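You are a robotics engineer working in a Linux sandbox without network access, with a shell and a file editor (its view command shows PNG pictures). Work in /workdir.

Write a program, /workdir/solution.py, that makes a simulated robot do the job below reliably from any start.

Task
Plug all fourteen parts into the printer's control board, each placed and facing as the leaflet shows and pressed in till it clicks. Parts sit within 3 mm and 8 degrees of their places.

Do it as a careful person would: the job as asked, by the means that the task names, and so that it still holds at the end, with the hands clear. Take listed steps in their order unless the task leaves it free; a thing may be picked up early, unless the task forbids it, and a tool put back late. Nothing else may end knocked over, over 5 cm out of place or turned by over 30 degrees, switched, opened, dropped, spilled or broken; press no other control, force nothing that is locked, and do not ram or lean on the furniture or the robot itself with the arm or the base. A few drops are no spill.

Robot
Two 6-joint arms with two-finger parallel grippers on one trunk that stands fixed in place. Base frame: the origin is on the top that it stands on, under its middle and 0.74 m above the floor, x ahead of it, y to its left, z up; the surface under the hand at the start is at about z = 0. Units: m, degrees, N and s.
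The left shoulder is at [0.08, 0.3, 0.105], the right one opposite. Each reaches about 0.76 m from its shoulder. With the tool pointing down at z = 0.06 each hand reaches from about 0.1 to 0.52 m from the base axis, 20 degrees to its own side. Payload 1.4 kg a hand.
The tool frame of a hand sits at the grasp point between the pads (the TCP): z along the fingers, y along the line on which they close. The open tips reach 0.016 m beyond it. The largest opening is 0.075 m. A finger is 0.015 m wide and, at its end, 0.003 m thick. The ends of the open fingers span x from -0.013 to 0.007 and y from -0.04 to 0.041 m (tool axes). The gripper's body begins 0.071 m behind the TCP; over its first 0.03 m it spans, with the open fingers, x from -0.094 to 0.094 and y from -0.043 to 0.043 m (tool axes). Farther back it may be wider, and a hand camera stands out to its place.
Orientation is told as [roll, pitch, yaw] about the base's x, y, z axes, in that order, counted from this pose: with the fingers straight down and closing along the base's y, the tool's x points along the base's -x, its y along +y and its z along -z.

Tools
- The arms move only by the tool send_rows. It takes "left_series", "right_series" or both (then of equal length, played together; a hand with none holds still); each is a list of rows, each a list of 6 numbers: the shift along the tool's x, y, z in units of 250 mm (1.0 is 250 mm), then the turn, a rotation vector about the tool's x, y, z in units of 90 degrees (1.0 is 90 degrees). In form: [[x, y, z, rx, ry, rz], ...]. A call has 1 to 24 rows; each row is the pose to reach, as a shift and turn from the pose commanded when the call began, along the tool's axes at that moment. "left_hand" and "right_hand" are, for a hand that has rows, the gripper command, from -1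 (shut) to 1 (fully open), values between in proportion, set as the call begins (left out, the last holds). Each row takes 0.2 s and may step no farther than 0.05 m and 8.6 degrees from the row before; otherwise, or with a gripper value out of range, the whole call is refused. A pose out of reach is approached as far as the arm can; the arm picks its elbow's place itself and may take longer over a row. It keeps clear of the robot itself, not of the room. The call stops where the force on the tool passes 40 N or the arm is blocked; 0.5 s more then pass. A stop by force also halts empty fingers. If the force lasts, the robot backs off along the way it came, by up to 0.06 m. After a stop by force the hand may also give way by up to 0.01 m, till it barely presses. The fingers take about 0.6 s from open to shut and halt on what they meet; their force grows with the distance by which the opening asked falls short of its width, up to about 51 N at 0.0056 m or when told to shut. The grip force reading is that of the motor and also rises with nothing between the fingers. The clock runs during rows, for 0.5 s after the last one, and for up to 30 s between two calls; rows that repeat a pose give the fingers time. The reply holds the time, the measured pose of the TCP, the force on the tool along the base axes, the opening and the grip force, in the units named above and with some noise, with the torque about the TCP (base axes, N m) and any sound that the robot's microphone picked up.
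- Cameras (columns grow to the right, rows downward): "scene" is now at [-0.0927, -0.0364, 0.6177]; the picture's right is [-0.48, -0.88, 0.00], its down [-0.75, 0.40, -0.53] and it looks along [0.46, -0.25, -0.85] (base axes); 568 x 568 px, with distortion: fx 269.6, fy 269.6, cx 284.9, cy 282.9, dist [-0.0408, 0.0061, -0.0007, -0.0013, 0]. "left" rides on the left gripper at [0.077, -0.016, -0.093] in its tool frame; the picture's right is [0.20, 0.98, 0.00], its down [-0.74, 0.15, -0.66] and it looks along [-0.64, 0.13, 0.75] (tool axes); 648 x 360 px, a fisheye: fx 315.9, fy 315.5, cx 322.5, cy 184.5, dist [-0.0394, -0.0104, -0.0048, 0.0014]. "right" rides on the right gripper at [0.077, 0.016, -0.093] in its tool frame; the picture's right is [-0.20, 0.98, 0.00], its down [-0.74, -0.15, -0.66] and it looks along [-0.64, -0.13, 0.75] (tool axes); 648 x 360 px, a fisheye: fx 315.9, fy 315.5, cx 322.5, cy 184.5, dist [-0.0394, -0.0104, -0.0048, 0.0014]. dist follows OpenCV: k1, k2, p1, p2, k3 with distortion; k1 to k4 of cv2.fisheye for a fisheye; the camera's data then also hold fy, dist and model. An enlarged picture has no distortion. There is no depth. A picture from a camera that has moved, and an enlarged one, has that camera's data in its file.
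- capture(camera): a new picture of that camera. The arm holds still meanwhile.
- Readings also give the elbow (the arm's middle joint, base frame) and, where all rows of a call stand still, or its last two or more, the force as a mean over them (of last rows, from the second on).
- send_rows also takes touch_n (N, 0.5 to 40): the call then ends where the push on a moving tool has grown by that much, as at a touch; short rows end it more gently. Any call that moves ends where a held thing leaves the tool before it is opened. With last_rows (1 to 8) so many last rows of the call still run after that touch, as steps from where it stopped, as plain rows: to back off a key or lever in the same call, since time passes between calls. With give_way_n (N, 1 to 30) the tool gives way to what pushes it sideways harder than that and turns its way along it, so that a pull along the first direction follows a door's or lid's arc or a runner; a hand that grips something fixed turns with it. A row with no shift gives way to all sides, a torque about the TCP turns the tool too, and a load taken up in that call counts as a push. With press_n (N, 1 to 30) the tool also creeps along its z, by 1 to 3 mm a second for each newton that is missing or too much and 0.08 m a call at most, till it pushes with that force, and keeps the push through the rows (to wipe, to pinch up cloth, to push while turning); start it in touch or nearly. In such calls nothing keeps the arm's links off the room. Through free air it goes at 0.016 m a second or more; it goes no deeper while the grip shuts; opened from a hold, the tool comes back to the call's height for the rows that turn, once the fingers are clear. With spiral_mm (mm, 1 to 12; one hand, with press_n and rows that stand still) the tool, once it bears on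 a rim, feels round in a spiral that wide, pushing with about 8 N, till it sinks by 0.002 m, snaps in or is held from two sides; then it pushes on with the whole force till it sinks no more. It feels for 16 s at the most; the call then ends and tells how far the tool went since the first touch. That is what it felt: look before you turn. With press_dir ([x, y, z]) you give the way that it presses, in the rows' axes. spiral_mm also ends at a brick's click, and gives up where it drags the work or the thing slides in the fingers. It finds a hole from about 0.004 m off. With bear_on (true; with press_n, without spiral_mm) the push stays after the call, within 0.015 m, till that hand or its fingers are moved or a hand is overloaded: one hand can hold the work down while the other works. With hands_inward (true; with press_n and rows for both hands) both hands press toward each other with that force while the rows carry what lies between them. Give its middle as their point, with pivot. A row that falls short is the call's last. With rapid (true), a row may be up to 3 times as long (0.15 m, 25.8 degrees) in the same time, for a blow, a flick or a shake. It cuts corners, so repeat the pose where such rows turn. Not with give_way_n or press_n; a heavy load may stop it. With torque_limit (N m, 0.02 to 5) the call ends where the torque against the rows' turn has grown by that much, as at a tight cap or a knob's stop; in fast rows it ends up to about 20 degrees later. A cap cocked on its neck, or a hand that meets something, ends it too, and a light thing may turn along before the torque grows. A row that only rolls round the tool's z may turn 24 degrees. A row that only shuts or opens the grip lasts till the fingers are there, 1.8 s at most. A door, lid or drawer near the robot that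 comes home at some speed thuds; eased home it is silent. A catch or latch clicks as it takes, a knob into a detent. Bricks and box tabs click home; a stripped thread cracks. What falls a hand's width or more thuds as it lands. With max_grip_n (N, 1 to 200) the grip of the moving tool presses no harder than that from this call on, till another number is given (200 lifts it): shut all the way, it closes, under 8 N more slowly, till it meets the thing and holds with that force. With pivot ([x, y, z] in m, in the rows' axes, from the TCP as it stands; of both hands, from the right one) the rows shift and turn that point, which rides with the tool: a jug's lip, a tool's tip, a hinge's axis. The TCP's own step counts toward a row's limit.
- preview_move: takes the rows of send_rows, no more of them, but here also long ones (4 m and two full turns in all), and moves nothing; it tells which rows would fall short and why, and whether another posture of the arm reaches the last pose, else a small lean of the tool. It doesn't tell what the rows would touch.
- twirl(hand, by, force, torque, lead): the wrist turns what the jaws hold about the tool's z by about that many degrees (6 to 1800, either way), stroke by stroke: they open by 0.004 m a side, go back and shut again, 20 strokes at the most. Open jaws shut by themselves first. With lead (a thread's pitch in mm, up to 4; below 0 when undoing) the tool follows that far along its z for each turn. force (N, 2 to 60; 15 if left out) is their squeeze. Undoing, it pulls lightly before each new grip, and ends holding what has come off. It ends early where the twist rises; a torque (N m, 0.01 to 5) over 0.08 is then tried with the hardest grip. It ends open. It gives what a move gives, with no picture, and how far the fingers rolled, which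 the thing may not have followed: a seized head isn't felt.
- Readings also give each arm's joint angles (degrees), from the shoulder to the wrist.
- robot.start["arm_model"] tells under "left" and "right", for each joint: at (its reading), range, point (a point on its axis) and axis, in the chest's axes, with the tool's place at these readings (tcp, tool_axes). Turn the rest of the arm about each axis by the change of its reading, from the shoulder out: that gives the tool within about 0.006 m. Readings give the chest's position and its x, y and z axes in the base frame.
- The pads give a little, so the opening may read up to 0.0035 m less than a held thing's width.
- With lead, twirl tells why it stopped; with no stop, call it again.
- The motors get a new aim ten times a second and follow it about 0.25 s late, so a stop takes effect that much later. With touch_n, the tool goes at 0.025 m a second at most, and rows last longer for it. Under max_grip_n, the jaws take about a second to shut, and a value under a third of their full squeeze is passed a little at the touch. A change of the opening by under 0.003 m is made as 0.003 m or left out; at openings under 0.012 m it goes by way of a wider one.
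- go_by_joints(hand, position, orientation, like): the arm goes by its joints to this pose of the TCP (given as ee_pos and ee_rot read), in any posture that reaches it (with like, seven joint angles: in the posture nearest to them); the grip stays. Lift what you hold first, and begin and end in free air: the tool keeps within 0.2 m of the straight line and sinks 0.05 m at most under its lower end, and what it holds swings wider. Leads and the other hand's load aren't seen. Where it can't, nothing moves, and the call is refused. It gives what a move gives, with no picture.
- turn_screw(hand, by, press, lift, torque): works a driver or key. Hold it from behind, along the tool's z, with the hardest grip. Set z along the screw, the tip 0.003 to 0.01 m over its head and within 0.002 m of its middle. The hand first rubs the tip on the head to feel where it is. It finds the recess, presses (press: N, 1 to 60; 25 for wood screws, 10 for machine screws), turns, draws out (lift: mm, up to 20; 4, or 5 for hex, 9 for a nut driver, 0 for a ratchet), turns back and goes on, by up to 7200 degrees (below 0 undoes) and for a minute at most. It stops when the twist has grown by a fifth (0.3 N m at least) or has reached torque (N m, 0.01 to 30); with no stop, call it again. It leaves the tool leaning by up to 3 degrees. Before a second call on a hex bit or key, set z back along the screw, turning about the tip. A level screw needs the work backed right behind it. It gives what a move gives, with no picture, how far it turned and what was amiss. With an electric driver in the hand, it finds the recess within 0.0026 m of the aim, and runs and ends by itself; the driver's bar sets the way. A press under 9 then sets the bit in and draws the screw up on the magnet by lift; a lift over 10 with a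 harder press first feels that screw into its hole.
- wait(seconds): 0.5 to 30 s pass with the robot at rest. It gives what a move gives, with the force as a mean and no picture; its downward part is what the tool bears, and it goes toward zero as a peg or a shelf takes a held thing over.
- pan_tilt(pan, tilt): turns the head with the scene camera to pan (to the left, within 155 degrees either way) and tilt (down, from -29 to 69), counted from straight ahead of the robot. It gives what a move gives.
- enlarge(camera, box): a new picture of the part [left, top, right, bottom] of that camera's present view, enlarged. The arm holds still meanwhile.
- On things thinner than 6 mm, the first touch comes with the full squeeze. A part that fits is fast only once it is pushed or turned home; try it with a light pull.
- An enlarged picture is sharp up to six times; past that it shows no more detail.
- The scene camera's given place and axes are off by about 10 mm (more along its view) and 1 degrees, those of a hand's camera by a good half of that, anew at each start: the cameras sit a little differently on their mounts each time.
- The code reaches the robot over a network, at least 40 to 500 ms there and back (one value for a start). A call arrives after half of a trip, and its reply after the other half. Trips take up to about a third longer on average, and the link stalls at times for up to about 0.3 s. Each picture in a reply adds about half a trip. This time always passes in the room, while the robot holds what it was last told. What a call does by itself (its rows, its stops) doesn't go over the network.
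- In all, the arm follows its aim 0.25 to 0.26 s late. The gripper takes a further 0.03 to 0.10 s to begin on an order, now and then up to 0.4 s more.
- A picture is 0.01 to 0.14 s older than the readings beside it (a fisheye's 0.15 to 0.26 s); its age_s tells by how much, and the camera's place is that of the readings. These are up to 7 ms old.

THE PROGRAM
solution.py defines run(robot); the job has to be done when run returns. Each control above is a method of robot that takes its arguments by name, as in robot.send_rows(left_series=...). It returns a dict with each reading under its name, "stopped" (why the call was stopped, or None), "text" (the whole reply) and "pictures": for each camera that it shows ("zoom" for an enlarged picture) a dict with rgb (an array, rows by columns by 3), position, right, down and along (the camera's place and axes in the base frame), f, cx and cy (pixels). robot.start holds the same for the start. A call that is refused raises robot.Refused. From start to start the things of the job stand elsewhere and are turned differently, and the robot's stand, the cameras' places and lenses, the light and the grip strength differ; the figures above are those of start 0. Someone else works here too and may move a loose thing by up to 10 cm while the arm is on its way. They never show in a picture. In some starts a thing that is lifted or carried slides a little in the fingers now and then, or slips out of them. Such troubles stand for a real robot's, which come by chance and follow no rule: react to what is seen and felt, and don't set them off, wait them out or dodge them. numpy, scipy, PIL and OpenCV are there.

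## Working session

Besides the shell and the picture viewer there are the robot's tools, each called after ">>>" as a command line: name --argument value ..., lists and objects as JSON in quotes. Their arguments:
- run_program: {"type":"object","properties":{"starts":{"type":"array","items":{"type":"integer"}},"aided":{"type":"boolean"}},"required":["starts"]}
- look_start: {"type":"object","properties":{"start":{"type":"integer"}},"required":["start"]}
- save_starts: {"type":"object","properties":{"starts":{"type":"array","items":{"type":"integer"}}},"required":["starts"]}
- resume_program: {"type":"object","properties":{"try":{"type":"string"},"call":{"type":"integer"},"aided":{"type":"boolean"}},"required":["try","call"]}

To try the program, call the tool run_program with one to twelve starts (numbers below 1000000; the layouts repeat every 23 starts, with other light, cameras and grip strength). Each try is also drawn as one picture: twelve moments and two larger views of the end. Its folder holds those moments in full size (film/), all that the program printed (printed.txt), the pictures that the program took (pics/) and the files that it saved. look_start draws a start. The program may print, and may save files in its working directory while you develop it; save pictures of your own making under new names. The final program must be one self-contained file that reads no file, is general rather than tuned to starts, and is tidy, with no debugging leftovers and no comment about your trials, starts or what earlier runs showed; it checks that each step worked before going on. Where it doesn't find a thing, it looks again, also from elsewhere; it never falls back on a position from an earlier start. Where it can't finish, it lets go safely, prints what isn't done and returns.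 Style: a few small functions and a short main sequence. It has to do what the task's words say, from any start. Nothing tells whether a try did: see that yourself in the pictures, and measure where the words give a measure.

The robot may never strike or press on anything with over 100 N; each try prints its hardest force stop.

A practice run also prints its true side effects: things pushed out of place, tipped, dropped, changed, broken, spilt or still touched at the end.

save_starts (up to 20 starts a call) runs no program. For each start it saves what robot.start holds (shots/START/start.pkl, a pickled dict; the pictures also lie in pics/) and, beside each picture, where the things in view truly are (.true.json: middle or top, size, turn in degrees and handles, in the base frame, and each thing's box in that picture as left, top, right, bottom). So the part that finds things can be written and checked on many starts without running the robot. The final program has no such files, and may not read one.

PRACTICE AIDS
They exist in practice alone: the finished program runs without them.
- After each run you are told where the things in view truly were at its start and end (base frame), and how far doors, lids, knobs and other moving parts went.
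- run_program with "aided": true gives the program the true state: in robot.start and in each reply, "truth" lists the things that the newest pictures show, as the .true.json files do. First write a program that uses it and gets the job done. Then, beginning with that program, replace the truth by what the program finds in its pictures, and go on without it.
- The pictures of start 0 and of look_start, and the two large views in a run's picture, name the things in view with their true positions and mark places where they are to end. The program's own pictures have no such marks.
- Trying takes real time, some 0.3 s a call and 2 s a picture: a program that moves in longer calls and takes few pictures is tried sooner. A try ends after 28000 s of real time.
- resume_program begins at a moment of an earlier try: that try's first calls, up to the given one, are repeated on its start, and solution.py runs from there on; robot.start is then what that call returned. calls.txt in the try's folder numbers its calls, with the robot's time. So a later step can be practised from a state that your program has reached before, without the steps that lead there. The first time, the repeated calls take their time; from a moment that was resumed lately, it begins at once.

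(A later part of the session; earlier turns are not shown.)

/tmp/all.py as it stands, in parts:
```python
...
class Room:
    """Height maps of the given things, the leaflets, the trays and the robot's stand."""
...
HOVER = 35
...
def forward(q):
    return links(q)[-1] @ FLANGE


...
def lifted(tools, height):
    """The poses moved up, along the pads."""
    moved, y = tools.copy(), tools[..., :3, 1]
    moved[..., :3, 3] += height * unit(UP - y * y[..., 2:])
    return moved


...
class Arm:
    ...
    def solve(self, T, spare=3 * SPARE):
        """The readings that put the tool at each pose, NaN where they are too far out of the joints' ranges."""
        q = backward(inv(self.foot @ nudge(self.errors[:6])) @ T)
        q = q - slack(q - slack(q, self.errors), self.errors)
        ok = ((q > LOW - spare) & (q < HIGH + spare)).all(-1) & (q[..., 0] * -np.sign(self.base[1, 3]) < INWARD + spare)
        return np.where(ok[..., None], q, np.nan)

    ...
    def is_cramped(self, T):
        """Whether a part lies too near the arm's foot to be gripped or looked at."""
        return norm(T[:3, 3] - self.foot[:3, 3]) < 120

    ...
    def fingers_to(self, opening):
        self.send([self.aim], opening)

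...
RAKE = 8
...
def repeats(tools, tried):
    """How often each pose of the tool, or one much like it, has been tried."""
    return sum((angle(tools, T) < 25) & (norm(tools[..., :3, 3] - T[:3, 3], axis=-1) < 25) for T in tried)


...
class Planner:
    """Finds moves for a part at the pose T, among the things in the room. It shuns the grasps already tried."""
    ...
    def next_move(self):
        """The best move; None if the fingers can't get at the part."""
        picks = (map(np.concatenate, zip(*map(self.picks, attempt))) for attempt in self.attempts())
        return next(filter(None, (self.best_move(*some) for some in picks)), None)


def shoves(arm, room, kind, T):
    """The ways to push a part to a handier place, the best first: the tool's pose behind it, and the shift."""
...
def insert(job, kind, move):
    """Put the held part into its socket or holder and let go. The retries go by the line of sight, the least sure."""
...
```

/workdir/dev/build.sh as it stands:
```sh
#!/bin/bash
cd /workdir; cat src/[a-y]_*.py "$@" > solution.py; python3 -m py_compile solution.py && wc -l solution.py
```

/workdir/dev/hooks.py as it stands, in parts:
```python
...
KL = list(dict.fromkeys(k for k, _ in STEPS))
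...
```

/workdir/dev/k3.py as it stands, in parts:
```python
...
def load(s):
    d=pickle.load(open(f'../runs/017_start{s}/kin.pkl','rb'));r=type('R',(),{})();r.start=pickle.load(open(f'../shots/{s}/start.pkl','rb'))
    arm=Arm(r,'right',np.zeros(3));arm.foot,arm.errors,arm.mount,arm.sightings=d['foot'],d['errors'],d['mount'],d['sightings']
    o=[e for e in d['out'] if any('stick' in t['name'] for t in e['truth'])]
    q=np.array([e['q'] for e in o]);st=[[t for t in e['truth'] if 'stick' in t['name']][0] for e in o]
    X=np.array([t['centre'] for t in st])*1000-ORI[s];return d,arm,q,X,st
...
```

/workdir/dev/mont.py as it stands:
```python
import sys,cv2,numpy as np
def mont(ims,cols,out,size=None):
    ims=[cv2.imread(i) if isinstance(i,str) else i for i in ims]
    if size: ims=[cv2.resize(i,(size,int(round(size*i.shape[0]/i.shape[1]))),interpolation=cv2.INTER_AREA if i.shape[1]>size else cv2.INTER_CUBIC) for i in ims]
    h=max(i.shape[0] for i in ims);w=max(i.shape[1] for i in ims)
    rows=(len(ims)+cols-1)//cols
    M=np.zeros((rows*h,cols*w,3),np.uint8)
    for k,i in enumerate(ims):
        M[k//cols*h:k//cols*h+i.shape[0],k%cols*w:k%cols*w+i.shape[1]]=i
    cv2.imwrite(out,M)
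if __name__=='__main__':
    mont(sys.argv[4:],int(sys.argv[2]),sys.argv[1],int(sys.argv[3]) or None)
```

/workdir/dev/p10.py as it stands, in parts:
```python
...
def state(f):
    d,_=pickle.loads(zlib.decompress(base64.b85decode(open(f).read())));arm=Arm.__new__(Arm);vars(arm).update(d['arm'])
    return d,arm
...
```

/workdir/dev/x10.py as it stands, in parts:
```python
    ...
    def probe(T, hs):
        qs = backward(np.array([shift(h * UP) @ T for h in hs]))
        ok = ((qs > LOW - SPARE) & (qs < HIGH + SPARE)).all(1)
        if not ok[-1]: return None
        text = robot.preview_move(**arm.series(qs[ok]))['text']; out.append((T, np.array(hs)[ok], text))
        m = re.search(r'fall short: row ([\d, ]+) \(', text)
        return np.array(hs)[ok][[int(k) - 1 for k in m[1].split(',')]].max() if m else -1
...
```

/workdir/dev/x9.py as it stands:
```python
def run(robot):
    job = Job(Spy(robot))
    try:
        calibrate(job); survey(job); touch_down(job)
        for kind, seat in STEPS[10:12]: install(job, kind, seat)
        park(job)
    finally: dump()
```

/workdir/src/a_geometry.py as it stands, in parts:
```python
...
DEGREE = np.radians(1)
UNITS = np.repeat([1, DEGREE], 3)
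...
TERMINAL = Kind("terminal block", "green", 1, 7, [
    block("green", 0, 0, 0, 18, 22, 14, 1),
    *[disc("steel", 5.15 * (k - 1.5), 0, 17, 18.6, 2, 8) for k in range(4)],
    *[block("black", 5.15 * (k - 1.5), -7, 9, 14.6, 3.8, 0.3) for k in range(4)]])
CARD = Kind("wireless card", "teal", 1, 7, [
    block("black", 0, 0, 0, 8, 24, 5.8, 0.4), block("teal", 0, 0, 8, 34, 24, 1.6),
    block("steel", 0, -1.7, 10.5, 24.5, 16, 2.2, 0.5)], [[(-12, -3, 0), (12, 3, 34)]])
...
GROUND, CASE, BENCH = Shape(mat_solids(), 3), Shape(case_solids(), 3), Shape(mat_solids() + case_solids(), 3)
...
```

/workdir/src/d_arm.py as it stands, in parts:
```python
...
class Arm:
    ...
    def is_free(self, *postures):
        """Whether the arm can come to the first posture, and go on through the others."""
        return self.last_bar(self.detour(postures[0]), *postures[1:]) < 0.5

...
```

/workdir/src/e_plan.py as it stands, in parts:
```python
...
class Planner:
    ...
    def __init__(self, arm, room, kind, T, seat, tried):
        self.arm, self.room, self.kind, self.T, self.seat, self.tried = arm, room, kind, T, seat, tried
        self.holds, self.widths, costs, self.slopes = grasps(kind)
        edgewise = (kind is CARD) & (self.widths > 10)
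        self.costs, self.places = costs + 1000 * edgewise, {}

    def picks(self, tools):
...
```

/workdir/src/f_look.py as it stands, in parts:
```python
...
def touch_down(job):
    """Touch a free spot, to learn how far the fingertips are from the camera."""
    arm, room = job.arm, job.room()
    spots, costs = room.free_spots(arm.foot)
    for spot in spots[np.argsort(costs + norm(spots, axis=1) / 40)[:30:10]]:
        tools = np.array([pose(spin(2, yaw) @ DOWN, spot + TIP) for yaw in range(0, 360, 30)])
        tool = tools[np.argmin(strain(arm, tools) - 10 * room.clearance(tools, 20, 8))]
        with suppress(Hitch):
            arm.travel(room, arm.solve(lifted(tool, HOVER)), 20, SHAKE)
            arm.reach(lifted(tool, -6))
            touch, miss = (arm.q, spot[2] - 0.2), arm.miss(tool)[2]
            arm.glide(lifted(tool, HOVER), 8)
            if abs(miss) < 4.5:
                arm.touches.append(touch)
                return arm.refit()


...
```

```bash
cd /workdir; cat > /tmp/e.py <<'EOF'
import sys; sys.path.insert(0,'/workdir/dev'); from sub import *
sub(E, """        edgewise = (kind is CARD) & (self.widths > 10)
        self.costs, self.places = costs + 1000 * edgewise, {}
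""", """        edgewise, by_faces = (kind is CARD) & (self.widths > 10), (kind is TERMINAL) & (self.widths < 16)
        self.costs, self.places = costs + 1000 * edgewise + 40 * by_faces, {}
""")
EOF
python3 /tmp/e.py; dev/build.sh dev/hooks.py dev/x9.py; rm -rf old/src_v029; cp -r src old/src_v029
```

```text
1837 solution.py
```

>>> run_program --starts '[1,3,15]'

```text
start 1: the program ran to its end; ended at 773 s after 1126 calls; force stops 0; side effects: none; picture: runs/029_start1/film.png
truly, at the start (base frame, m): stepper driver middle [0.288, -0.04, 0.016], turned 102.0 degrees; stepper driver middle [0.3, -0.095, 0.018], turned -168.0 degrees; stepper driver middle [0.237, -0.153, 0.016], turned 165.0 degrees; stepper driver middle [0.241, -0.482, 0.016], turned 24.0 degrees; stepper driver middle [0.271, -0.156, 0.02], turned 99.0 degrees; red blade fuse middle [0.43, -0.168, 0.011], turned -112.0 degrees; blue blade fuse middle [0.374, -0.085, 0.011], turned -145.0 degrees; yellow blade fuse middle [0.404, -0.324, 0.011], turned 43.0 degrees; terminal block middle [0.112, -0.248, 0.007], turned 86.0 degrees; terminal block middle [0.211, -0.074, 0.015], turned -122.0 degrees; heater relay middle [0.279, -0.559, 0.016], turned -125.0 degrees; wireless card middle [0.268, -0.52, 0.027], turned -90.0 degrees; firmware stick middle [0.213, -0.52, 0.031], turned -90.0 degrees; board fan middle [0.268, -0.605, 0.02], turned -90.0 degrees; drop off tray middle [0.458, 0.27, 0.03], turned -90.0 degrees; electronics board middle [0.298, -0.35, 0.01], turned -90.0 degrees
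truly, at the end (base frame, m): stepper driver middle [0.288, -0.04, 0.016], turned 102.0 degrees; stepper driver middle [0.3, -0.095, 0.018], turned -168.0 degrees; stepper driver middle [0.237, -0.153, 0.016], turned 165.0 degrees; stepper driver middle [0.241, -0.482, 0.016], turned 24.0 degrees; stepper driver middle [0.271, -0.156, 0.02], turned 99.0 degrees; red blade fuse middle [0.43, -0.168, 0.011], turned -112.0 degrees; blue blade fuse middle [0.375, -0.085, 0.011], turned -145.0 degrees; yellow blade fuse middle [0.404, -0.324, 0.011], turned 43.0 degrees; terminal block middle [0.112, -0.248, 0.007], turned 86.0 degrees; terminal block middle [0.211, -0.278, 0.033], turned -91.0 degrees; heater relay middle [0.279, -0.559, 0.016], turned -125.0 degrees; wireless card middle [0.268, -0.52, 0.027], turned -90.0 degrees; firmware stick middle [0.213, -0.52, 0.031], turned -90.0 degrees; board fan middle [0.268, -0.605, 0.02], turned -90.0 degrees; drop off tray middle [0.458, 0.27, 0.03], turned -90.0 degrees; control board case middle [0.258, -0.35, 0.023], turned -90.0 degrees
term5-+(242:fingers can't get ;294:fingers didn't get;396:part doesn't go in;540:fingers can't get ) term0 FAILED(717:fingers can't get ;852:fingers can't get ;987:fingers can't get ;1122:fingers can't get ) | sim 654 real 914 s

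start 3: the program ran to its end; ended at 539 s after 604 calls; force stops 0; side effects: none; picture: runs/029_start3/film.png
truly, at the start (base frame, m): stepper driver middle [0.179, 0.155, 0.016], turned 116.0 degrees; stepper driver middle [0.389, 0.143, 0.016], turned -101.0 degrees; stepper driver middle [0.406, -0.09, 0.016], turned -141.0 degrees; stepper driver middle [0.42, 0.021, 0.016], turned 60.0 degrees; stepper driver middle [0.373, -0.151, 0.016], turned -140.0 degrees; red blade fuse middle [0.361, -0.068, 0.011], turned -12.0 degrees; blue blade fuse middle [0.301, 0.136, 0.011], turned -167.0 degrees; yellow blade fuse middle [0.28, -0.022, 0.011], turned -18.0 degrees; terminal block middle [0.118, -0.187, 0.007], turned 36.0 degrees; terminal block middle [0.144, -0.253, 0.007], turned 18.0 degrees; heater relay middle [0.372, -0.289, 0.016], turned -47.0 degrees; wireless card middle [0.268, -0.32, 0.027], turned -90.0 degrees; firmware stick middle [0.213, -0.32, 0.031], turned -90.0 degrees; board fan middle [0.268, -0.405, 0.02], turned -90.0 degrees; site model leaflet middle [0.572, -0.375, 0.133], turned -90.0 degrees; drop off tray middle [0.458, 0.47, 0.03], turned -90.0 degrees
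truly, at the end (base frame, m): stepper driver middle [0.179, 0.155, 0.016], turned 116.0 degrees; stepper driver middle [0.389, 0.143, 0.016], turned -101.0 degrees; stepper driver middle [0.406, -0.09, 0.016], turned -141.0 degrees; stepper driver middle [0.42, 0.021, 0.016], turned 60.0 degrees; stepper driver middle [0.373, -0.151, 0.016], turned -140.0 degrees; red blade fuse middle [0.361, -0.068, 0.011], turned -12.0 degrees; blue blade fuse middle [0.301, 0.136, 0.011], turned -167.0 degrees; yellow blade fuse middle [0.28, -0.022, 0.011], turned -18.0 degrees; terminal block middle [0.211, -0.078, 0.033], turned -90.0 degrees; terminal block middle [0.144, -0.253, 0.007], turned 18.0 degrees; heater relay middle [0.372, -0.289, 0.016], turned -46.0 degrees; wireless card middle [0.268, -0.32, 0.027], turned -90.0 degrees; firmware stick middle [0.213, -0.32, 0.031], turned -90.0 degrees; board fan middle [0.268, -0.405, 0.02], turned -90.0 degrees; drop off tray middle [0.458, 0.47, 0.03], turned -90.0 degrees; control board leaflet middle [0.567, 0.066, 0.133], turned -89.0 degrees
term3+ term0 FAILED(230:fingers can't get ;304:fingers can't get ;378:fingers can't get ;452:fingers can't get ) | sim 346 real 591 s

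start 15: the program ran to its end; ended at 729 s after 2004 calls; force stops 0; side effects: none; picture: runs/029_start15/film.png
truly, at the start (base frame, m): stepper driver middle [0.357, -0.059, 0.02], turned -8.0 degrees; stepper driver middle [0.208, -0.061, 0.016], turned 42.0 degrees; stepper driver middle [0.409, -0.23, 0.016], turned -2.0 degrees; stepper driver middle [0.365, -0.289, 0.016], turned -1.0 degrees; stepper driver middle [0.406, -0.502, 0.016], turned 175.0 degrees; red blade fuse middle [0.374, -0.137, 0.011], turned 149.0 degrees; blue blade fuse middle [0.293, -0.013, 0.007], turned 96.0 degrees; yellow blade fuse middle [0.295, -0.203, 0.011], turned -41.0 degrees; terminal block middle [0.14, -0.159, 0.01], turned -115.0 degrees; terminal block middle [0.113, -0.232, 0.007], turned -128.0 degrees; heater relay middle [0.423, -0.427, 0.016], turned -56.0 degrees; wireless card middle [0.268, -0.52, 0.027], turned -90.0 degrees; firmware stick middle [0.213, -0.52, 0.031], turned -90.0 degrees; board fan middle [0.268, -0.605, 0.02], turned -90.0 degrees; drop off tray middle [0.458, 0.27, 0.03], turned -90.0 degrees; electronics board middle [0.298, -0.35, 0.01], turned -90.0 degrees
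truly, at the end (base frame, m): stepper driver middle [0.357, -0.059, 0.02], turned -8.0 degrees; stepper driver middle [0.208, -0.061, 0.016], turned 42.0 degrees; stepper driver middle [0.409, -0.23, 0.016], turned -2.0 degrees; stepper driver middle [0.365, -0.289, 0.016], turned -1.0 degrees; stepper driver middle [0.406, -0.502, 0.016], turned 175.0 degrees; red blade fuse middle [0.374, -0.137, 0.011], turned 149.0 degrees; blue blade fuse middle [0.293, -0.013, 0.007], turned 95.0 degrees; yellow blade fuse middle [0.295, -0.203, 0.011], turned -41.0 degrees; terminal block middle [0.211, -0.278, 0.033], turned -90.0 degrees; terminal block middle [0.113, -0.232, 0.007], turned -128.0 degrees; heater relay middle [0.423, -0.427, 0.016], turned -56.0 degrees; wireless card middle [0.268, -0.52, 0.027], turned -90.0 degrees; firmware stick middle [0.213, -0.52, 0.031], turned -90.0 degrees; board fan middle [0.268, -0.605, 0.02], turned -90.0 degrees; drop off tray middle [0.458, 0.27, 0.03], turned -90.0 degrees; control board case middle [0.258, -0.35, 0.023], turned -90.0 degrees
term3+(365:fingers can't get ;673:fingers can't get ;981:fingers can't get ) term0 FAILED(1384:fingers can't get ;1692:fingers can't get ;2000:fingers can't get ) | sim 530 real 904 s
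```

```bash
cd /workdir; grep -v "^.*   text" runs/029_start3/trace.txt | awk 'NR>0' | cut -c1-210 | grep -n -A14 "===== terminal block 2" | head -40; echo; grep -c "not free" runs/029_start*/trace.txt; grep "not free" runs/029_start1/trace.txt | cut -c1-230 | sed -n '1,8p'; grep "not free" runs/029_start15/trace.txt | cut -c1-230 | sed -n '1,8p'
```

```text
24:[157 335s] ===== terminal block 2
25-[164 346s] case [ 0.1  0.3 -0.1] head [-0.  -0.1  0.   0.  -0.  -0. ] matches [0.64, 0.55, 0.55]
26-[164 346s] gather 9s heat[114,-139] term[-115,-101] firm[-44,-171] step[148,61] step[116,0] step[-78,305] step[130,292] step[163,171] yell[17,129] blue[43,286] wire[5,-166] red[98,83]
27-[165 346s]    not free [-114.    1.    8.   80.    0.    0.] [ 55.   6.  36.  60.  17. -36.] : row 21, 22, 23 (row 21: arm meet robot's body; short by 0.012 m and 1.0 degrees; another posture of arm reaches las
28-[230 346s] HITCH the fingers can't get at the part
29-[234 346s] case [ 0.1  0.3 -0. ] head [ 0.  0. -0. -0. -0. -0.] matches [0.64, 0.54, 0.54]
30-[234 346s] gather 10s heat[113,-139] term[-115,-101] firm[-44,-171] step[148,61] step[116,0] step[-78,305] step[130,293] step[163,171] yell[18,129] blue[39,285] wire[5,-165] red[98,83]
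31-[238 346s] case [ 0.1  0.3 -0. ] head [-0. -0.  0.  0.  0.  0.] matches [0.63, 0.54, 0.54]
32-[238 346s] gather 11s heat[113,-139] term[-115,-101] firm[-44,-171] step[149,61] step[115,0] step[-78,305] step[130,293] step[163,171] yell[18,129] blue[43,286] wire[5,-165] red[98,83]
33-[239 346s]    not free [-114.    1.    8.   80.    0.    0.] [ 55.   6.  36.  60.  17. -36.] : row 21, 22, 23 (row 21: arm meet robot's body; short by 0.012 m and 1.0 degrees; another posture of arm reaches las
34-[304 346s] HITCH the fingers can't get at the part
35-[308 346s] case [ 0.1  0.3 -0. ] head [-0.  0.  0. -0.  0.  0.] matches [0.64, 0.55, 0.55]
36-[308 346s] gather 10s heat[113,-139] term[-115,-100] firm[-44,-171] step[148,61] step[115,0] step[-79,305] step[130,293] step[163,171] yell[18,129] blue[44,286] wire[5,-165] red[98,83]
37-[312 346s] case [ 0.1  0.3 -0.1] head [-0. -0.  0.  0. -0.  0.] matches [0.63, 0.54, 0.54]
38-[312 346s] gather 9s heat[114,-139] term[-115,-101] firm[-44,-171] step[148,61] step[116,0] step[-78,305] step[130,293] step[163,171] yell[17,129] blue[43,286] wire[5,-165] red[98,83]

runs/029_start1/trace.txt:6
runs/029_start15/trace.txt:7
runs/029_start3/trace.txt:6
[63 129s]    not free [-115.   -0.    8.   80.    0.    0.] [ 42.  12.  38.  70.  27. -57.] : row 21, 22, 23 (row 21: arm meet robot's body; short by 0.016 m and 3.0 degrees; another posture of arm reaches last pose)
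[417 524s]    not free [-115.    1.    8.   80.   -0.    0.] [ 65.  23.  23.  76.  23. -63.] : row 22, 23 (row 22: arm meet robot's body; short by 0.032 m and 0.0 degrees; another posture of arm reaches last pose)
[591 653s]    not free [-115.    1.    8.   80.    0.   -0.] [ 62.  26.  22.  76.  24. -48.] : row 21, 22, 23 (row 21: arm meet robot's body; short by 0.004 m and 1.0 degrees; another posture of arm reaches last pose)
[726 653s]    not free [-115.    1.    8.   80.    0.   -0.] [ 62.  26.  22.  76.  24. -48.] : row 21, 22, 23 (row 21: arm meet robot's body; short by 0.004 m and 1.0 degrees; another posture of arm reaches last pose)
[861 653s]    not free [-115.    1.    8.   80.    0.   -0.] [ 62.  26.  22.  76.  24. -48.] : row 21, 22, 23 (row 21: arm meet robot's body; short by 0.004 m and 1.0 degrees; another posture of arm reaches last pose)
[996 653s]    not free [-115.    1.    8.   80.    0.   -0.] [ 62.  26.  22.  76.  24. -48.] : row 21, 22, 23 (row 21: arm meet robot's body; short by 0.004 m and 1.0 degrees; another posture of arm reaches last pose)
[24 44s]    not free [ 29.  -9.  29.  74. -22. -16.] [ 59. -43.  57.  71. -35. -68.] : row 21 (row 21: arm meet robot's body; short by 0.001 m and 3.0 degrees; no clear posture reaches last pose from here; it does w
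[66 130s]    not free [-115.    0.    8.   80.   -0.    0.] [ 72.  12.  39.  73. -21.  64.] : row 22, 23 (row 22: arm meet robot's body; short by 0.036 m and 0.0 degrees; another posture of arm reaches last pose)
[374 130s]    not free [-115.    0.    8.   80.   -0.    0.] [ 72.  12.  39.  73. -21.  64.] : row 22, 23 (row 22: arm meet robot's body; short by 0.036 m and 0.0 degrees; another posture of arm reaches last pose)
[682 130s]    not free [-115.    0.    8.   80.   -0.    0.] [ 72.  12.  39.  73. -21.  64.] : row 22, 23 (row 22: arm meet robot's body; short by 0.036 m and 0.0 degrees; another posture of arm reaches last pose)
[1085 529s]    not free [-115.    0.    8.   80.    0.    0.] [ 45.  15.  34.  71.  26. -52.] : row 22, 23 (row 22: arm meet robot's body; short by 0.036 m and 0.0 degrees; another posture of arm reaches last pose)
[1393 529s]    not free [-115.    0.    8.   80.    0.    0.] [ 45.  15.  34.  71.  26. -52.] : row 22, 23 (row 22: arm meet robot's body; short by 0.036 m and 0.0 degrees; another posture of arm reaches last pose)
[1701 529s]    not free [-115.    0.    8.   80.    0.    0.] [ 45.  15.  34.  71.  26. -52.] : row 22, 23 (row 22: arm meet robot's body; short by 0.036 m and 0.0 degrees; another posture of arm reaches last pose)
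```

```bash
cd /workdir; cat dev/x11.py; grep -v "   text" runs/027_start*/trace.txt | cut -c1-220 | head -50
```

```text
import re, pickle
def run(robot):
    o = np.array([258., -350, 0]); arm = Arm(robot, 'right', o); room = Room(o, [(GROUND, np.eye(4)), (CASE, np.eye(4))]); out = []
    arm.travel(room, np.radians([-115, 0, 8, 80, 0, 0]), 8)
    for at, yaw in (((112, -248), 86), ((144, -253), 18), ((113, -232), -128), ((146, -361), -21), ((124, -407), 30)):
        T = pose(spin(2, yaw), np.r_[at, 0] - o) @ resting(TERMINAL, 2); ways = shoves(arm, room, TERMINAL, T); s = ''
        for tool, way in ways[::max(1, len(ways) // 150)]:
            q = arm.solve(np.array([lifted(tool, HOVER), tool, way @ tool])); d = arm.detour(q[0])
            text = arm.call(robot.preview_move, np.clip([*d[np.linspace(0, len(d) - 1, 21).astype(int)], *q[1:]], LOW, HIGH))['text']
            out.append((at, tool, way, q, text))
            m = re.search(r'fall short: row ([\d, ]+) \(row \d+: (\w+ \w+).*?short by ([\d.]+) m', text)
            s += '.' if not m else 'J' if 'joint' in m[2] else 'w' if int(m[1].split(',')[0]) < 20 else 'h' if int(m[1].split(',')[0]) < 22 else 't' if '22' in m[1] else 'e'
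        print(at, len(ways), s)
    pickle.dump(out, open('probe.pkl', 'wb'))grep: runs/027_start*/trace.txt: No such file or directory
```

```bash
cd /workdir; ls runs/027*; cat runs/027*/printed.txt | cut -c1-220; cat dev/p10.py; cat dev/lib.py | head -40
```

```text
calls.txt
film
film.png
pics
printed.txt
probe.pkl
solution.py
(112, -248) 151 ...t....t..t..tt.tt.eeettete..tt..tttt...ttettheeetteeetteteeettteeeeetteehhhhhttthhhheetteeteeeteeeeettthhttttheeetteeeeeteee.ett.ee..eteeteeee.e..eee
(144, -253) 107 ......t.......t..........t........t..........t..........t.....................e..........e.................
(113, -232) 217 .........t....t...t......t.t..ttte..ttete.tt..tttee.t...tt...t.et..ttteee..ttteeettteeeeeteeeeeetteeeeeeteteteeeeeeetteeeeeeeteeeeteeeeeee.ettet.e..eteeeeeteeeeeeeee..ee.....eeeeeeeeeeeteeeeeeeeeeeee..e..
(146, -361) 58 ..........................................................
(124, -407) 991 ............t.......................t.........t.....t.et...t.........t.t.et..tt...t...ttte.e.t.e...ee.eet..e.ete..eetee.etee..ete.e...ee...eeee..tee...e.e.teeeeteeeee
from runlog import *
import base64,zlib
def state(f):
    d,_=pickle.loads(zlib.decompress(base64.b85decode(open(f).read())));arm=Arm.__new__(Arm);vars(arm).update(d['arm'])
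    return d,arm
if __name__=='__main__':
  for name,call in (('023_start15',177),('023_start1',71),('023_start1',381),('023_start1',399)):
    r=Run(name);d,arm=state(sorted(glob.glob(r.dir+'/s*.state'))[-1 if name=='023_start1' else 0]);o=d['origin']
    e=[e for e in r.log if e['what']=='look' and e['pictures'][-1]['call']==call][0]
    loose=[(KL[k],T) for k,T in d['loose'] if KL[k] is not TERMINAL];room=Room(o,[(GROUND,np.eye(4)),(CASE,d['case'])]+loose)
    m=Planner(arm,room,TERMINAL,e['T'],d['case']@STEPS[10][1],[]).next_move()
    for t in (m.tool,m.goal@m.hold):
        print(name,call,(t[:3,3]-arm.foot[:3,3]).round(),np.degrees(arm.solve(t)).round(),np.degrees(arm.solve(lifted(t,35))).round(),room.clearance(t,30,1))
import os,glob,pickle,time,json
os.environ['OMP_NUM_THREADS']='1';os.environ['OPENBLAS_NUM_THREADS']='1'
exec(compile(''.join(open(f).read() for f in sorted(glob.glob('/workdir/src/[a-y]_*.py'))),'/tmp/all.py','exec'))
open('/tmp/all.py','w').write(''.join(open(f).read() for f in sorted(glob.glob('/workdir/src/[a-y]_*.py'))))
from mont import mont
np.set_printoptions(precision=2,suppress=True,linewidth=180)
def draw(p,things,scale=1,col=(0,255,255),gamma=.75):
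    im=cv2.resize((255*np.clip(p.rgb[...,::-1]/255,0,1)**gamma).astype(np.uint8),None,fx=scale,fy=scale,interpolation=cv2.INTER_CUBIC)
    for shape,T in things:
        for u,v in (p.project(place(T,shape.points[outline(p,shape,T)[0]]))+.5)*scale-.5: cv2.circle(im,(int(u*16),int(v*16)),int(16*max(.6,len(im)/450)),col,-1,cv2.LINE_AA,4)
    return im
```

```bash
cd /workdir/dev; cat > /tmp/p.py <<'EOF'
import sys; sys.path.insert(0,'/workdir/dev')
from p10 import *
out=pickle.load(open(glob.glob('/workdir/runs/027*/probe.pkl')[0],'rb'))
for at,tool,way,q,text in [o for o in out if o[0]==(144,-253)][:14]:
    print((tool[:3,3]+[258,-350,0]).round(), way[:3,3].round(), np.degrees(q[0]).round(), np.degrees(q[1]).round(), text[:90].replace('\n',' '))
d,arm=state('/workdir/runs/029_start3/s157.state'); o=d['origin']; print(o, arm.errors/np.r_[UNITS,[DEGREE]*12,UNITS])
loose=[(KL[k],T) for k,T in d['loose']]
T=[T for k,T in loose if k is TERMINAL][0]; print(T)
room=Room(o,[(GROUND,np.eye(4)),(CASE,d['case'])]+[p for p in loose if p[0] is not TERMINAL])
ways=shoves(arm,room,TERMINAL,T); print(len(ways))
for tool,way in ways[:65:3]:
    q=arm.solve(np.array([lifted(tool,HOVER),tool,way@tool]))
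    print((tool[:3,3]+o).round(), way[:3,3].round(), np.degrees(q[0]).round(), np.degrees(q[1]).round(), (arm.base@forward(q[1]))[:3,3].round())
EOF
python3 /tmp/p.py
```

```text
[ 149. -276.   19.] [  0. 140.   0.] [ 23. -14.  47.  76.   8. -68.] [ 25. -13.  54.  67.   8. -66.] every row is in reach
[ 149. -273.   19.] [  0. 140.   0.] [ 38. -16.  48.  77.   3. -82.] [ 39. -16.  56.  69.   3. -82.] every row is in reach
[ 149. -275.   19.] [  0. 140.   0.] [ 31. -15.  47.  77.   5. -75.] [ 32. -14.  55.  68.   6. -74.] every row is in reach
[ 149. -278.   20.] [  0. 140.   0.] [ 14. -17.  47.  77.  14. -80.] [ 14. -17.  55.  69.  14. -79.] every row is in reach
[ 149. -273.   20.] [  0. 140.   0.] [ 31.  -9.  45.  76.   2. -57.] [ 34.  -7.  52.  67.   3. -55.] every row is in reach
[ 150. -275.   20.] [  0. 140.   0.] [ 28. -17.  48.  80.   9. -96.] [ 27. -16.  55.  72.   8. -96.] every row is in reach
[ 147. -271.   20.] [  0. 140.   0.] [ 48. -13.  49.  76.  -3. -70.] [ 49. -12.  56.  68.  -2. -68.] right hand would fall short: row 22 (row 22: the arm would meet the robot's body; short by
[ 150. -277.   20.] [  0. 140.   0.] [ -9. -11.  47.  76.   1.  64.] [-11.  -9.  54.  67.  -0.  63.] every row is in reach
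[ 147. -271.   20.] [  0. 140.   0.] [ 17. -17.  47.  77. -14.  81.] [ 17. -17.  55.  69. -14.  81.] every row is in reach
[ 150. -277.   20.] [  0. 140.   0.] [ 21. -16.  47.  79.  11. -88.] [ 21. -16.  55.  70.  11. -88.] every row is in reach
[ 149. -272.   20.] [  0. 140.   0.] [ 40. -10.  47.  76.  -0. -64.] [ 41.  -9.  54.  67.   0. -62.] every row is in reach
[ 149. -281.   20.] [  0. 140.   0.] [  3. -17.  48.  80.  20. -94.] [  3. -17.  56.  72.  20. -94.] every row is in reach
[ 149. -271.   20.] [  0. 140.   0.] [ 38.  -2.  44.  76.  -2. -48.] [ 40.   1.  50.  67.  -1. -46.] every row is in reach
[ 151. -278.   20.] [  0. 140.   0.] [  17.  -15.   46.   83.   14. -110.] [  15.  -14.   54.   75.   13. -111.] every row is in reach
[ 253.37 -151.58    0.  ] [-0.13 -0.05  0.41  0.06 -0.85  0.04  0.06  0.06  0.77  0.42 -0.38 -0.76  0.    0.07 -0.13  0.7   0.32  0.01 -2.65  4.9   5.36  0.3  -0.55 -0.14]
[[   0.95    0.02    0.32 -116.99]
 [   0.32   -0.17   -0.93  -93.47]
 [   0.04    0.99   -0.17    9.72]
 [   0.      0.      0.      1.  ]]
68
[ 145. -277.   20.] [  0. 140.   0.] [ 23. -14.  46.  76.   8. -67.] [ 25. -13.  54.  68.   9. -66.] [ 148. -274.   21.]
[ 145. -276.   20.] [  0. 140.   0.] [ 31. -15.  47.  77.   6. -75.] [ 32. -14.  55.  69.   7. -73.] [ 147. -273.   21.]
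[ 145. -276.   20.] [  0. 140.   0.] [ 27. -17.  47.  80.   9. -95.] [ 27. -17.  55.  72.   9. -96.] [ 148. -274.   22.]
[ 144. -273.   20.] [  0. 140.   0.] [ 40. -11.  46.  76.   1. -63.] [ 42.  -9.  54.  68.   1. -61.] [ 146. -270.   21.]
[ 144. -274.   20.] [ 0. 90.  0.] [ 38. -16.  48.  78.   4. -82.] [ 39. -16.  56.  70.   4. -81.] [ 146. -271.   21.]
[ 145. -276.   20.] [ 0. 90.  0.] [ 31. -15.  47.  77.   6. -75.] [ 32. -14.  55.  69.   7. -73.] [ 147. -273.   21.]
[ 145. -276.   20.] [ 0. 90.  0.] [ 27. -17.  47.  80.   9. -95.] [ 27. -17.  55.  72.   9. -96.] [ 148. -274.   22.]
[ 145. -278.   20.] [ 0. 90.  0.] [ 20. -17.  47.  79.  12. -87.] [ 21. -16.  55.  71.  12. -87.] [ 148. -276.   22.]
[ 145. -230.   20.] [  -0. -140.    0.] [  9. -16.  48.  78.   4. 100.] [ 10. -16.  56.  70.   4. 100.] [ 149. -228.   21.]
[ 145. -227.   20.] [  -0. -140.    0.] [ 42.  -3.  39.  74.   7. -47.] [ 45.  -1.  46.  66.   8. -44.] [ 147. -224.   22.]
[ 144. -274.   20.] [ 0. 50.  0.] [ 38. -16.  48.  78.   4. -82.] [ 39. -16.  56.  70.   4. -81.] [ 146. -271.   21.]
[ 145. -276.   20.] [ 0. 50.  0.] [ -0. -15.  47.  77.  -5.  77.] [ -1. -14.  55.  69.  -5.  76.] [ 149. -274.   21.]
[ 145. -278.   20.] [ 0. 50.  0.] [ 20. -17.  47.  79.  12. -87.] [ 21. -16.  55.  71.  12. -87.] [ 148. -276.   22.]
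[ 143. -272.   20.] [ 0. 50.  0.] [ 48. -13.  48.  77.  -2. -69.] [ 50. -12.  56.  68.  -1. -67.] [ 144. -269.   21.]
[ 145. -230.   20.] [ -0. -90.   0.] [ 36.  -9.  42.  73.  12. -55.] [ 38.  -8.  50.  64.  13. -53.] [ 147. -227.   21.]
[ 145. -229.   20.] [ -0. -90.   0.] [ 16. -13.  46.  77.   1.  91.] [ 16. -12.  54.  69.   1.  92.] [ 149. -226.   21.]
[ 145. -231.   20.] [ -0. -90.   0.] [ 34. -12.  44.  75.  16. -74.] [ 36. -12.  51.  66.  17. -73.] [ 148. -228.   22.]
[ 141. -270.   20.] [ 0. 50.  0.] [ 56.  -8.  48.  76.  -7. -58.] [ 59.  -5.  55.  67.  -6. -56.] [ 142. -267.   21.]
[ 145. -229.   20.] [ -0. -50.   0.] [ 43.  -8.  42.  74.  10. -63.] [ 44.  -8.  49.  66.  11. -61.] [ 146. -225.   21.]
[ 145. -229.   20.] [ -0. -50.   0.] [ 16. -13.  46.  77.   1.  91.] [ 16. -12.  54.  69.   1.  92.] [ 149. -226.   21.]
[ 145. -231.   20.] [ -0. -50.   0.] [ 34. -12.  44.  75.  16. -74.] [ 36. -12.  51.  66.  17. -73.] [ 148. -228.   22.]
[ 143. -225.   20.] [ -0. -50.   0.] [ 57.  -4.  41.  75.   2. -61.] [ 59.  -3.  48.  67.   2. -59.] [ 144. -222.   22.]
```

```bash
cd /workdir; cat > /tmp/e.py <<'EOF'
import sys; sys.path.insert(0,'/workdir/dev'); from sub import *
sub(H, """    arm, room = job.arm, job.room()
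    move = None if arm.is_cramped(T) else Planner(arm, room, kind, T, seat, tried).next_move()
    if move is None or repeats(move.tool, tried) > 1:
""", """    arm, room = job.arm, job.room()
    arm.fingers_to(38)
    move = None if arm.is_cramped(T) else Planner(arm, room, kind, T, seat, tried).next_move()
    if move is None or repeats(move.tool, tried) > 1:
        arm.fingers_to(RAKE)
""")
sub(D, '''        """Whether the arm can come to the first posture, and go on through the others."""''', '''        """Whether the arm, with the fingers as they are, can come to the first posture and go on through the others."""''')
EOF
python3 /tmp/e.py; dev/build.sh dev/hooks.py dev/x9.py; rm -rf old/src_v030; cp -r src old/src_v030
```

```text
1839 solution.py
```

>>> run_program --starts '[1,3,15]'

```text
start 1: the program ran to its end; ended at 592 s after 291 calls; force stops 0; side effects: none; picture: runs/030_start1/film.png
truly, at the start (base frame, m): stepper driver middle [0.288, -0.04, 0.016], turned 102.0 degrees; stepper driver middle [0.3, -0.095, 0.018], turned -168.0 degrees; stepper driver middle [0.237, -0.153, 0.016], turned 165.0 degrees; stepper driver middle [0.241, -0.482, 0.016], turned 24.0 degrees; stepper driver middle [0.271, -0.156, 0.02], turned 99.0 degrees; red blade fuse middle [0.43, -0.168, 0.011], turned -112.0 degrees; blue blade fuse middle [0.374, -0.085, 0.011], turned -145.0 degrees; yellow blade fuse middle [0.404, -0.324, 0.011], turned 43.0 degrees; terminal block middle [0.112, -0.248, 0.007], turned 86.0 degrees; terminal block middle [0.211, -0.074, 0.015], turned -122.0 degrees; heater relay middle [0.279, -0.559, 0.016], turned -125.0 degrees; wireless card middle [0.268, -0.52, 0.027], turned -90.0 degrees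; firmware stick middle [0.213, -0.52, 0.031], turned -90.0 degrees; board fan middle [0.268, -0.605, 0.02], turned -90.0 degrees; drop off tray middle [0.458, 0.27, 0.03], turned -90.0 degrees; electronics board middle [0.298, -0.35, 0.01], turned -90.0 degrees
truly, at the end (base frame, m): stepper driver middle [0.288, -0.04, 0.016], turned 102.0 degrees; stepper driver middle [0.3, -0.095, 0.018], turned -168.0 degrees; stepper driver middle [0.237, -0.153, 0.016], turned 165.0 degrees; stepper driver middle [0.241, -0.482, 0.016], turned 24.0 degrees; stepper driver middle [0.271, -0.156, 0.02], turned 99.0 degrees; red blade fuse middle [0.43, -0.168, 0.011], turned -112.0 degrees; blue blade fuse middle [0.374, -0.085, 0.011], turned -145.0 degrees; yellow blade fuse middle [0.404, -0.324, 0.011], turned 44.0 degrees; terminal block middle [0.211, -0.278, 0.033], turned -91.0 degrees; terminal block middle [0.211, -0.324, 0.033], turned -91.0 degrees; heater relay middle [0.279, -0.559, 0.016], turned -125.0 degrees; wireless card middle [0.268, -0.52, 0.027], turned -90.0 degrees; firmware stick middle [0.213, -0.52, 0.031], turned -90.0 degrees; board fan middle [0.268, -0.605, 0.02], turned -90.0 degrees; drop off tray middle [0.458, 0.27, 0.03], turned -90.0 degrees; control board case middle [0.258, -0.35, 0.023], turned -90.0 degrees
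term3S+(85:part isn't there) term3+ | sim 592 real 498 s

start 3: the program ran to its end; ended at 727 s after 346 calls; force stops 0; side effects: none; picture: runs/030_start3/film.png
truly, at the start (base frame, m): stepper driver middle [0.179, 0.155, 0.016], turned 116.0 degrees; stepper driver middle [0.389, 0.143, 0.016], turned -101.0 degrees; stepper driver middle [0.406, -0.09, 0.016], turned -141.0 degrees; stepper driver middle [0.42, 0.021, 0.016], turned 60.0 degrees; stepper driver middle [0.373, -0.151, 0.016], turned -140.0 degrees; red blade fuse middle [0.361, -0.068, 0.011], turned -12.0 degrees; blue blade fuse middle [0.301, 0.136, 0.011], turned -167.0 degrees; yellow blade fuse middle [0.28, -0.022, 0.011], turned -18.0 degrees; terminal block middle [0.118, -0.187, 0.007], turned 36.0 degrees; terminal block middle [0.144, -0.253, 0.007], turned 18.0 degrees; heater relay middle [0.372, -0.289, 0.016], turned -47.0 degrees; wireless card middle [0.268, -0.32, 0.027], turned -90.0 degrees; firmware stick middle [0.213, -0.32, 0.031], turned -90.0 degrees; board fan middle [0.268, -0.405, 0.02], turned -90.0 degrees; site model leaflet middle [0.572, -0.375, 0.133], turned -90.0 degrees; drop off tray middle [0.458, 0.47, 0.03], turned -90.0 degrees
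truly, at the end (base frame, m): stepper driver middle [0.179, 0.155, 0.016], turned 116.0 degrees; stepper driver middle [0.389, 0.143, 0.016], turned -101.0 degrees; stepper driver middle [0.406, -0.09, 0.016], turned -141.0 degrees; stepper driver middle [0.42, 0.021, 0.016], turned 60.0 degrees; stepper driver middle [0.373, -0.151, 0.016], turned -140.0 degrees; red blade fuse middle [0.361, -0.068, 0.011], turned -12.0 degrees; blue blade fuse middle [0.301, 0.136, 0.011], turned -167.0 degrees; yellow blade fuse middle [0.28, -0.022, 0.011], turned -18.0 degrees; terminal block middle [0.211, -0.078, 0.033], turned -90.0 degrees; terminal block middle [0.211, -0.124, 0.033], turned -90.0 degrees; heater relay middle [0.372, -0.289, 0.016], turned -47.0 degrees; wireless card middle [0.268, -0.32, 0.027], turned -90.0 degrees; firmware stick middle [0.213, -0.32, 0.031], turned -90.0 degrees; board fan middle [0.268, -0.405, 0.02], turned -90.0 degrees; drop off tray middle [0.458, 0.47, 0.03], turned -90.0 degrees; control board leaflet middle [0.567, 0.066, 0.133], turned -89.0 degrees
term3+ term4S+(189:part isn't there) | sim 727 real 570 s

start 15: the program ran to its end; ended at 1017 s after 548 calls; force stops 0; side effects: none; picture: runs/030_start15/film.png
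truly, at the start (base frame, m): stepper driver middle [0.357, -0.059, 0.02], turned -8.0 degrees; stepper driver middle [0.208, -0.061, 0.016], turned 42.0 degrees; stepper driver middle [0.409, -0.23, 0.016], turned -2.0 degrees; stepper driver middle [0.365, -0.289, 0.016], turned -1.0 degrees; stepper driver middle [0.406, -0.502, 0.016], turned 175.0 degrees; red blade fuse middle [0.374, -0.137, 0.011], turned 149.0 degrees; blue blade fuse middle [0.293, -0.013, 0.007], turned 96.0 degrees; yellow blade fuse middle [0.295, -0.203, 0.011], turned -41.0 degrees; terminal block middle [0.14, -0.159, 0.01], turned -115.0 degrees; terminal block middle [0.113, -0.232, 0.007], turned -128.0 degrees; heater relay middle [0.423, -0.427, 0.016], turned -56.0 degrees; wireless card middle [0.268, -0.52, 0.027], turned -90.0 degrees; firmware stick middle [0.213, -0.52, 0.031], turned -90.0 degrees; board fan middle [0.268, -0.605, 0.02], turned -90.0 degrees; drop off tray middle [0.458, 0.27, 0.03], turned -90.0 degrees; electronics board middle [0.298, -0.35, 0.01], turned -90.0 degrees
truly, at the end (base frame, m): stepper driver middle [0.357, -0.059, 0.02], turned -8.0 degrees; stepper driver middle [0.208, -0.061, 0.016], turned 42.0 degrees; stepper driver middle [0.409, -0.23, 0.016], turned -2.0 degrees; stepper driver middle [0.365, -0.289, 0.016], turned -1.0 degrees; stepper driver middle [0.406, -0.502, 0.016], turned 175.0 degrees; red blade fuse middle [0.374, -0.137, 0.011], turned 149.0 degrees; blue blade fuse middle [0.293, -0.013, 0.007], turned 95.0 degrees; yellow blade fuse middle [0.295, -0.203, 0.011], turned -41.0 degrees; terminal block middle [0.211, -0.278, 0.033], turned -90.0 degrees; terminal block middle [0.211, -0.324, 0.033], turned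 -90.0 degrees; heater relay middle [0.423, -0.427, 0.016], turned -56.0 degrees; wireless card middle [0.268, -0.52, 0.027], turned -90.0 degrees; firmware stick middle [0.213, -0.52, 0.031], turned -90.0 degrees; board fan middle [0.268, -0.605, 0.02], turned -90.0 degrees; drop off tray middle [0.458, 0.27, 0.03], turned -90.0 degrees; control board case middle [0.258, -0.35, 0.023], turned -90.0 degrees
term4S+(86:part isn't there;118:fingers didn't get) term8S+(254:fingers didn't get;291:fingers didn't get;325:fingers didn't get;366:fingers didn't get) | sim 1017 real 840 s
```

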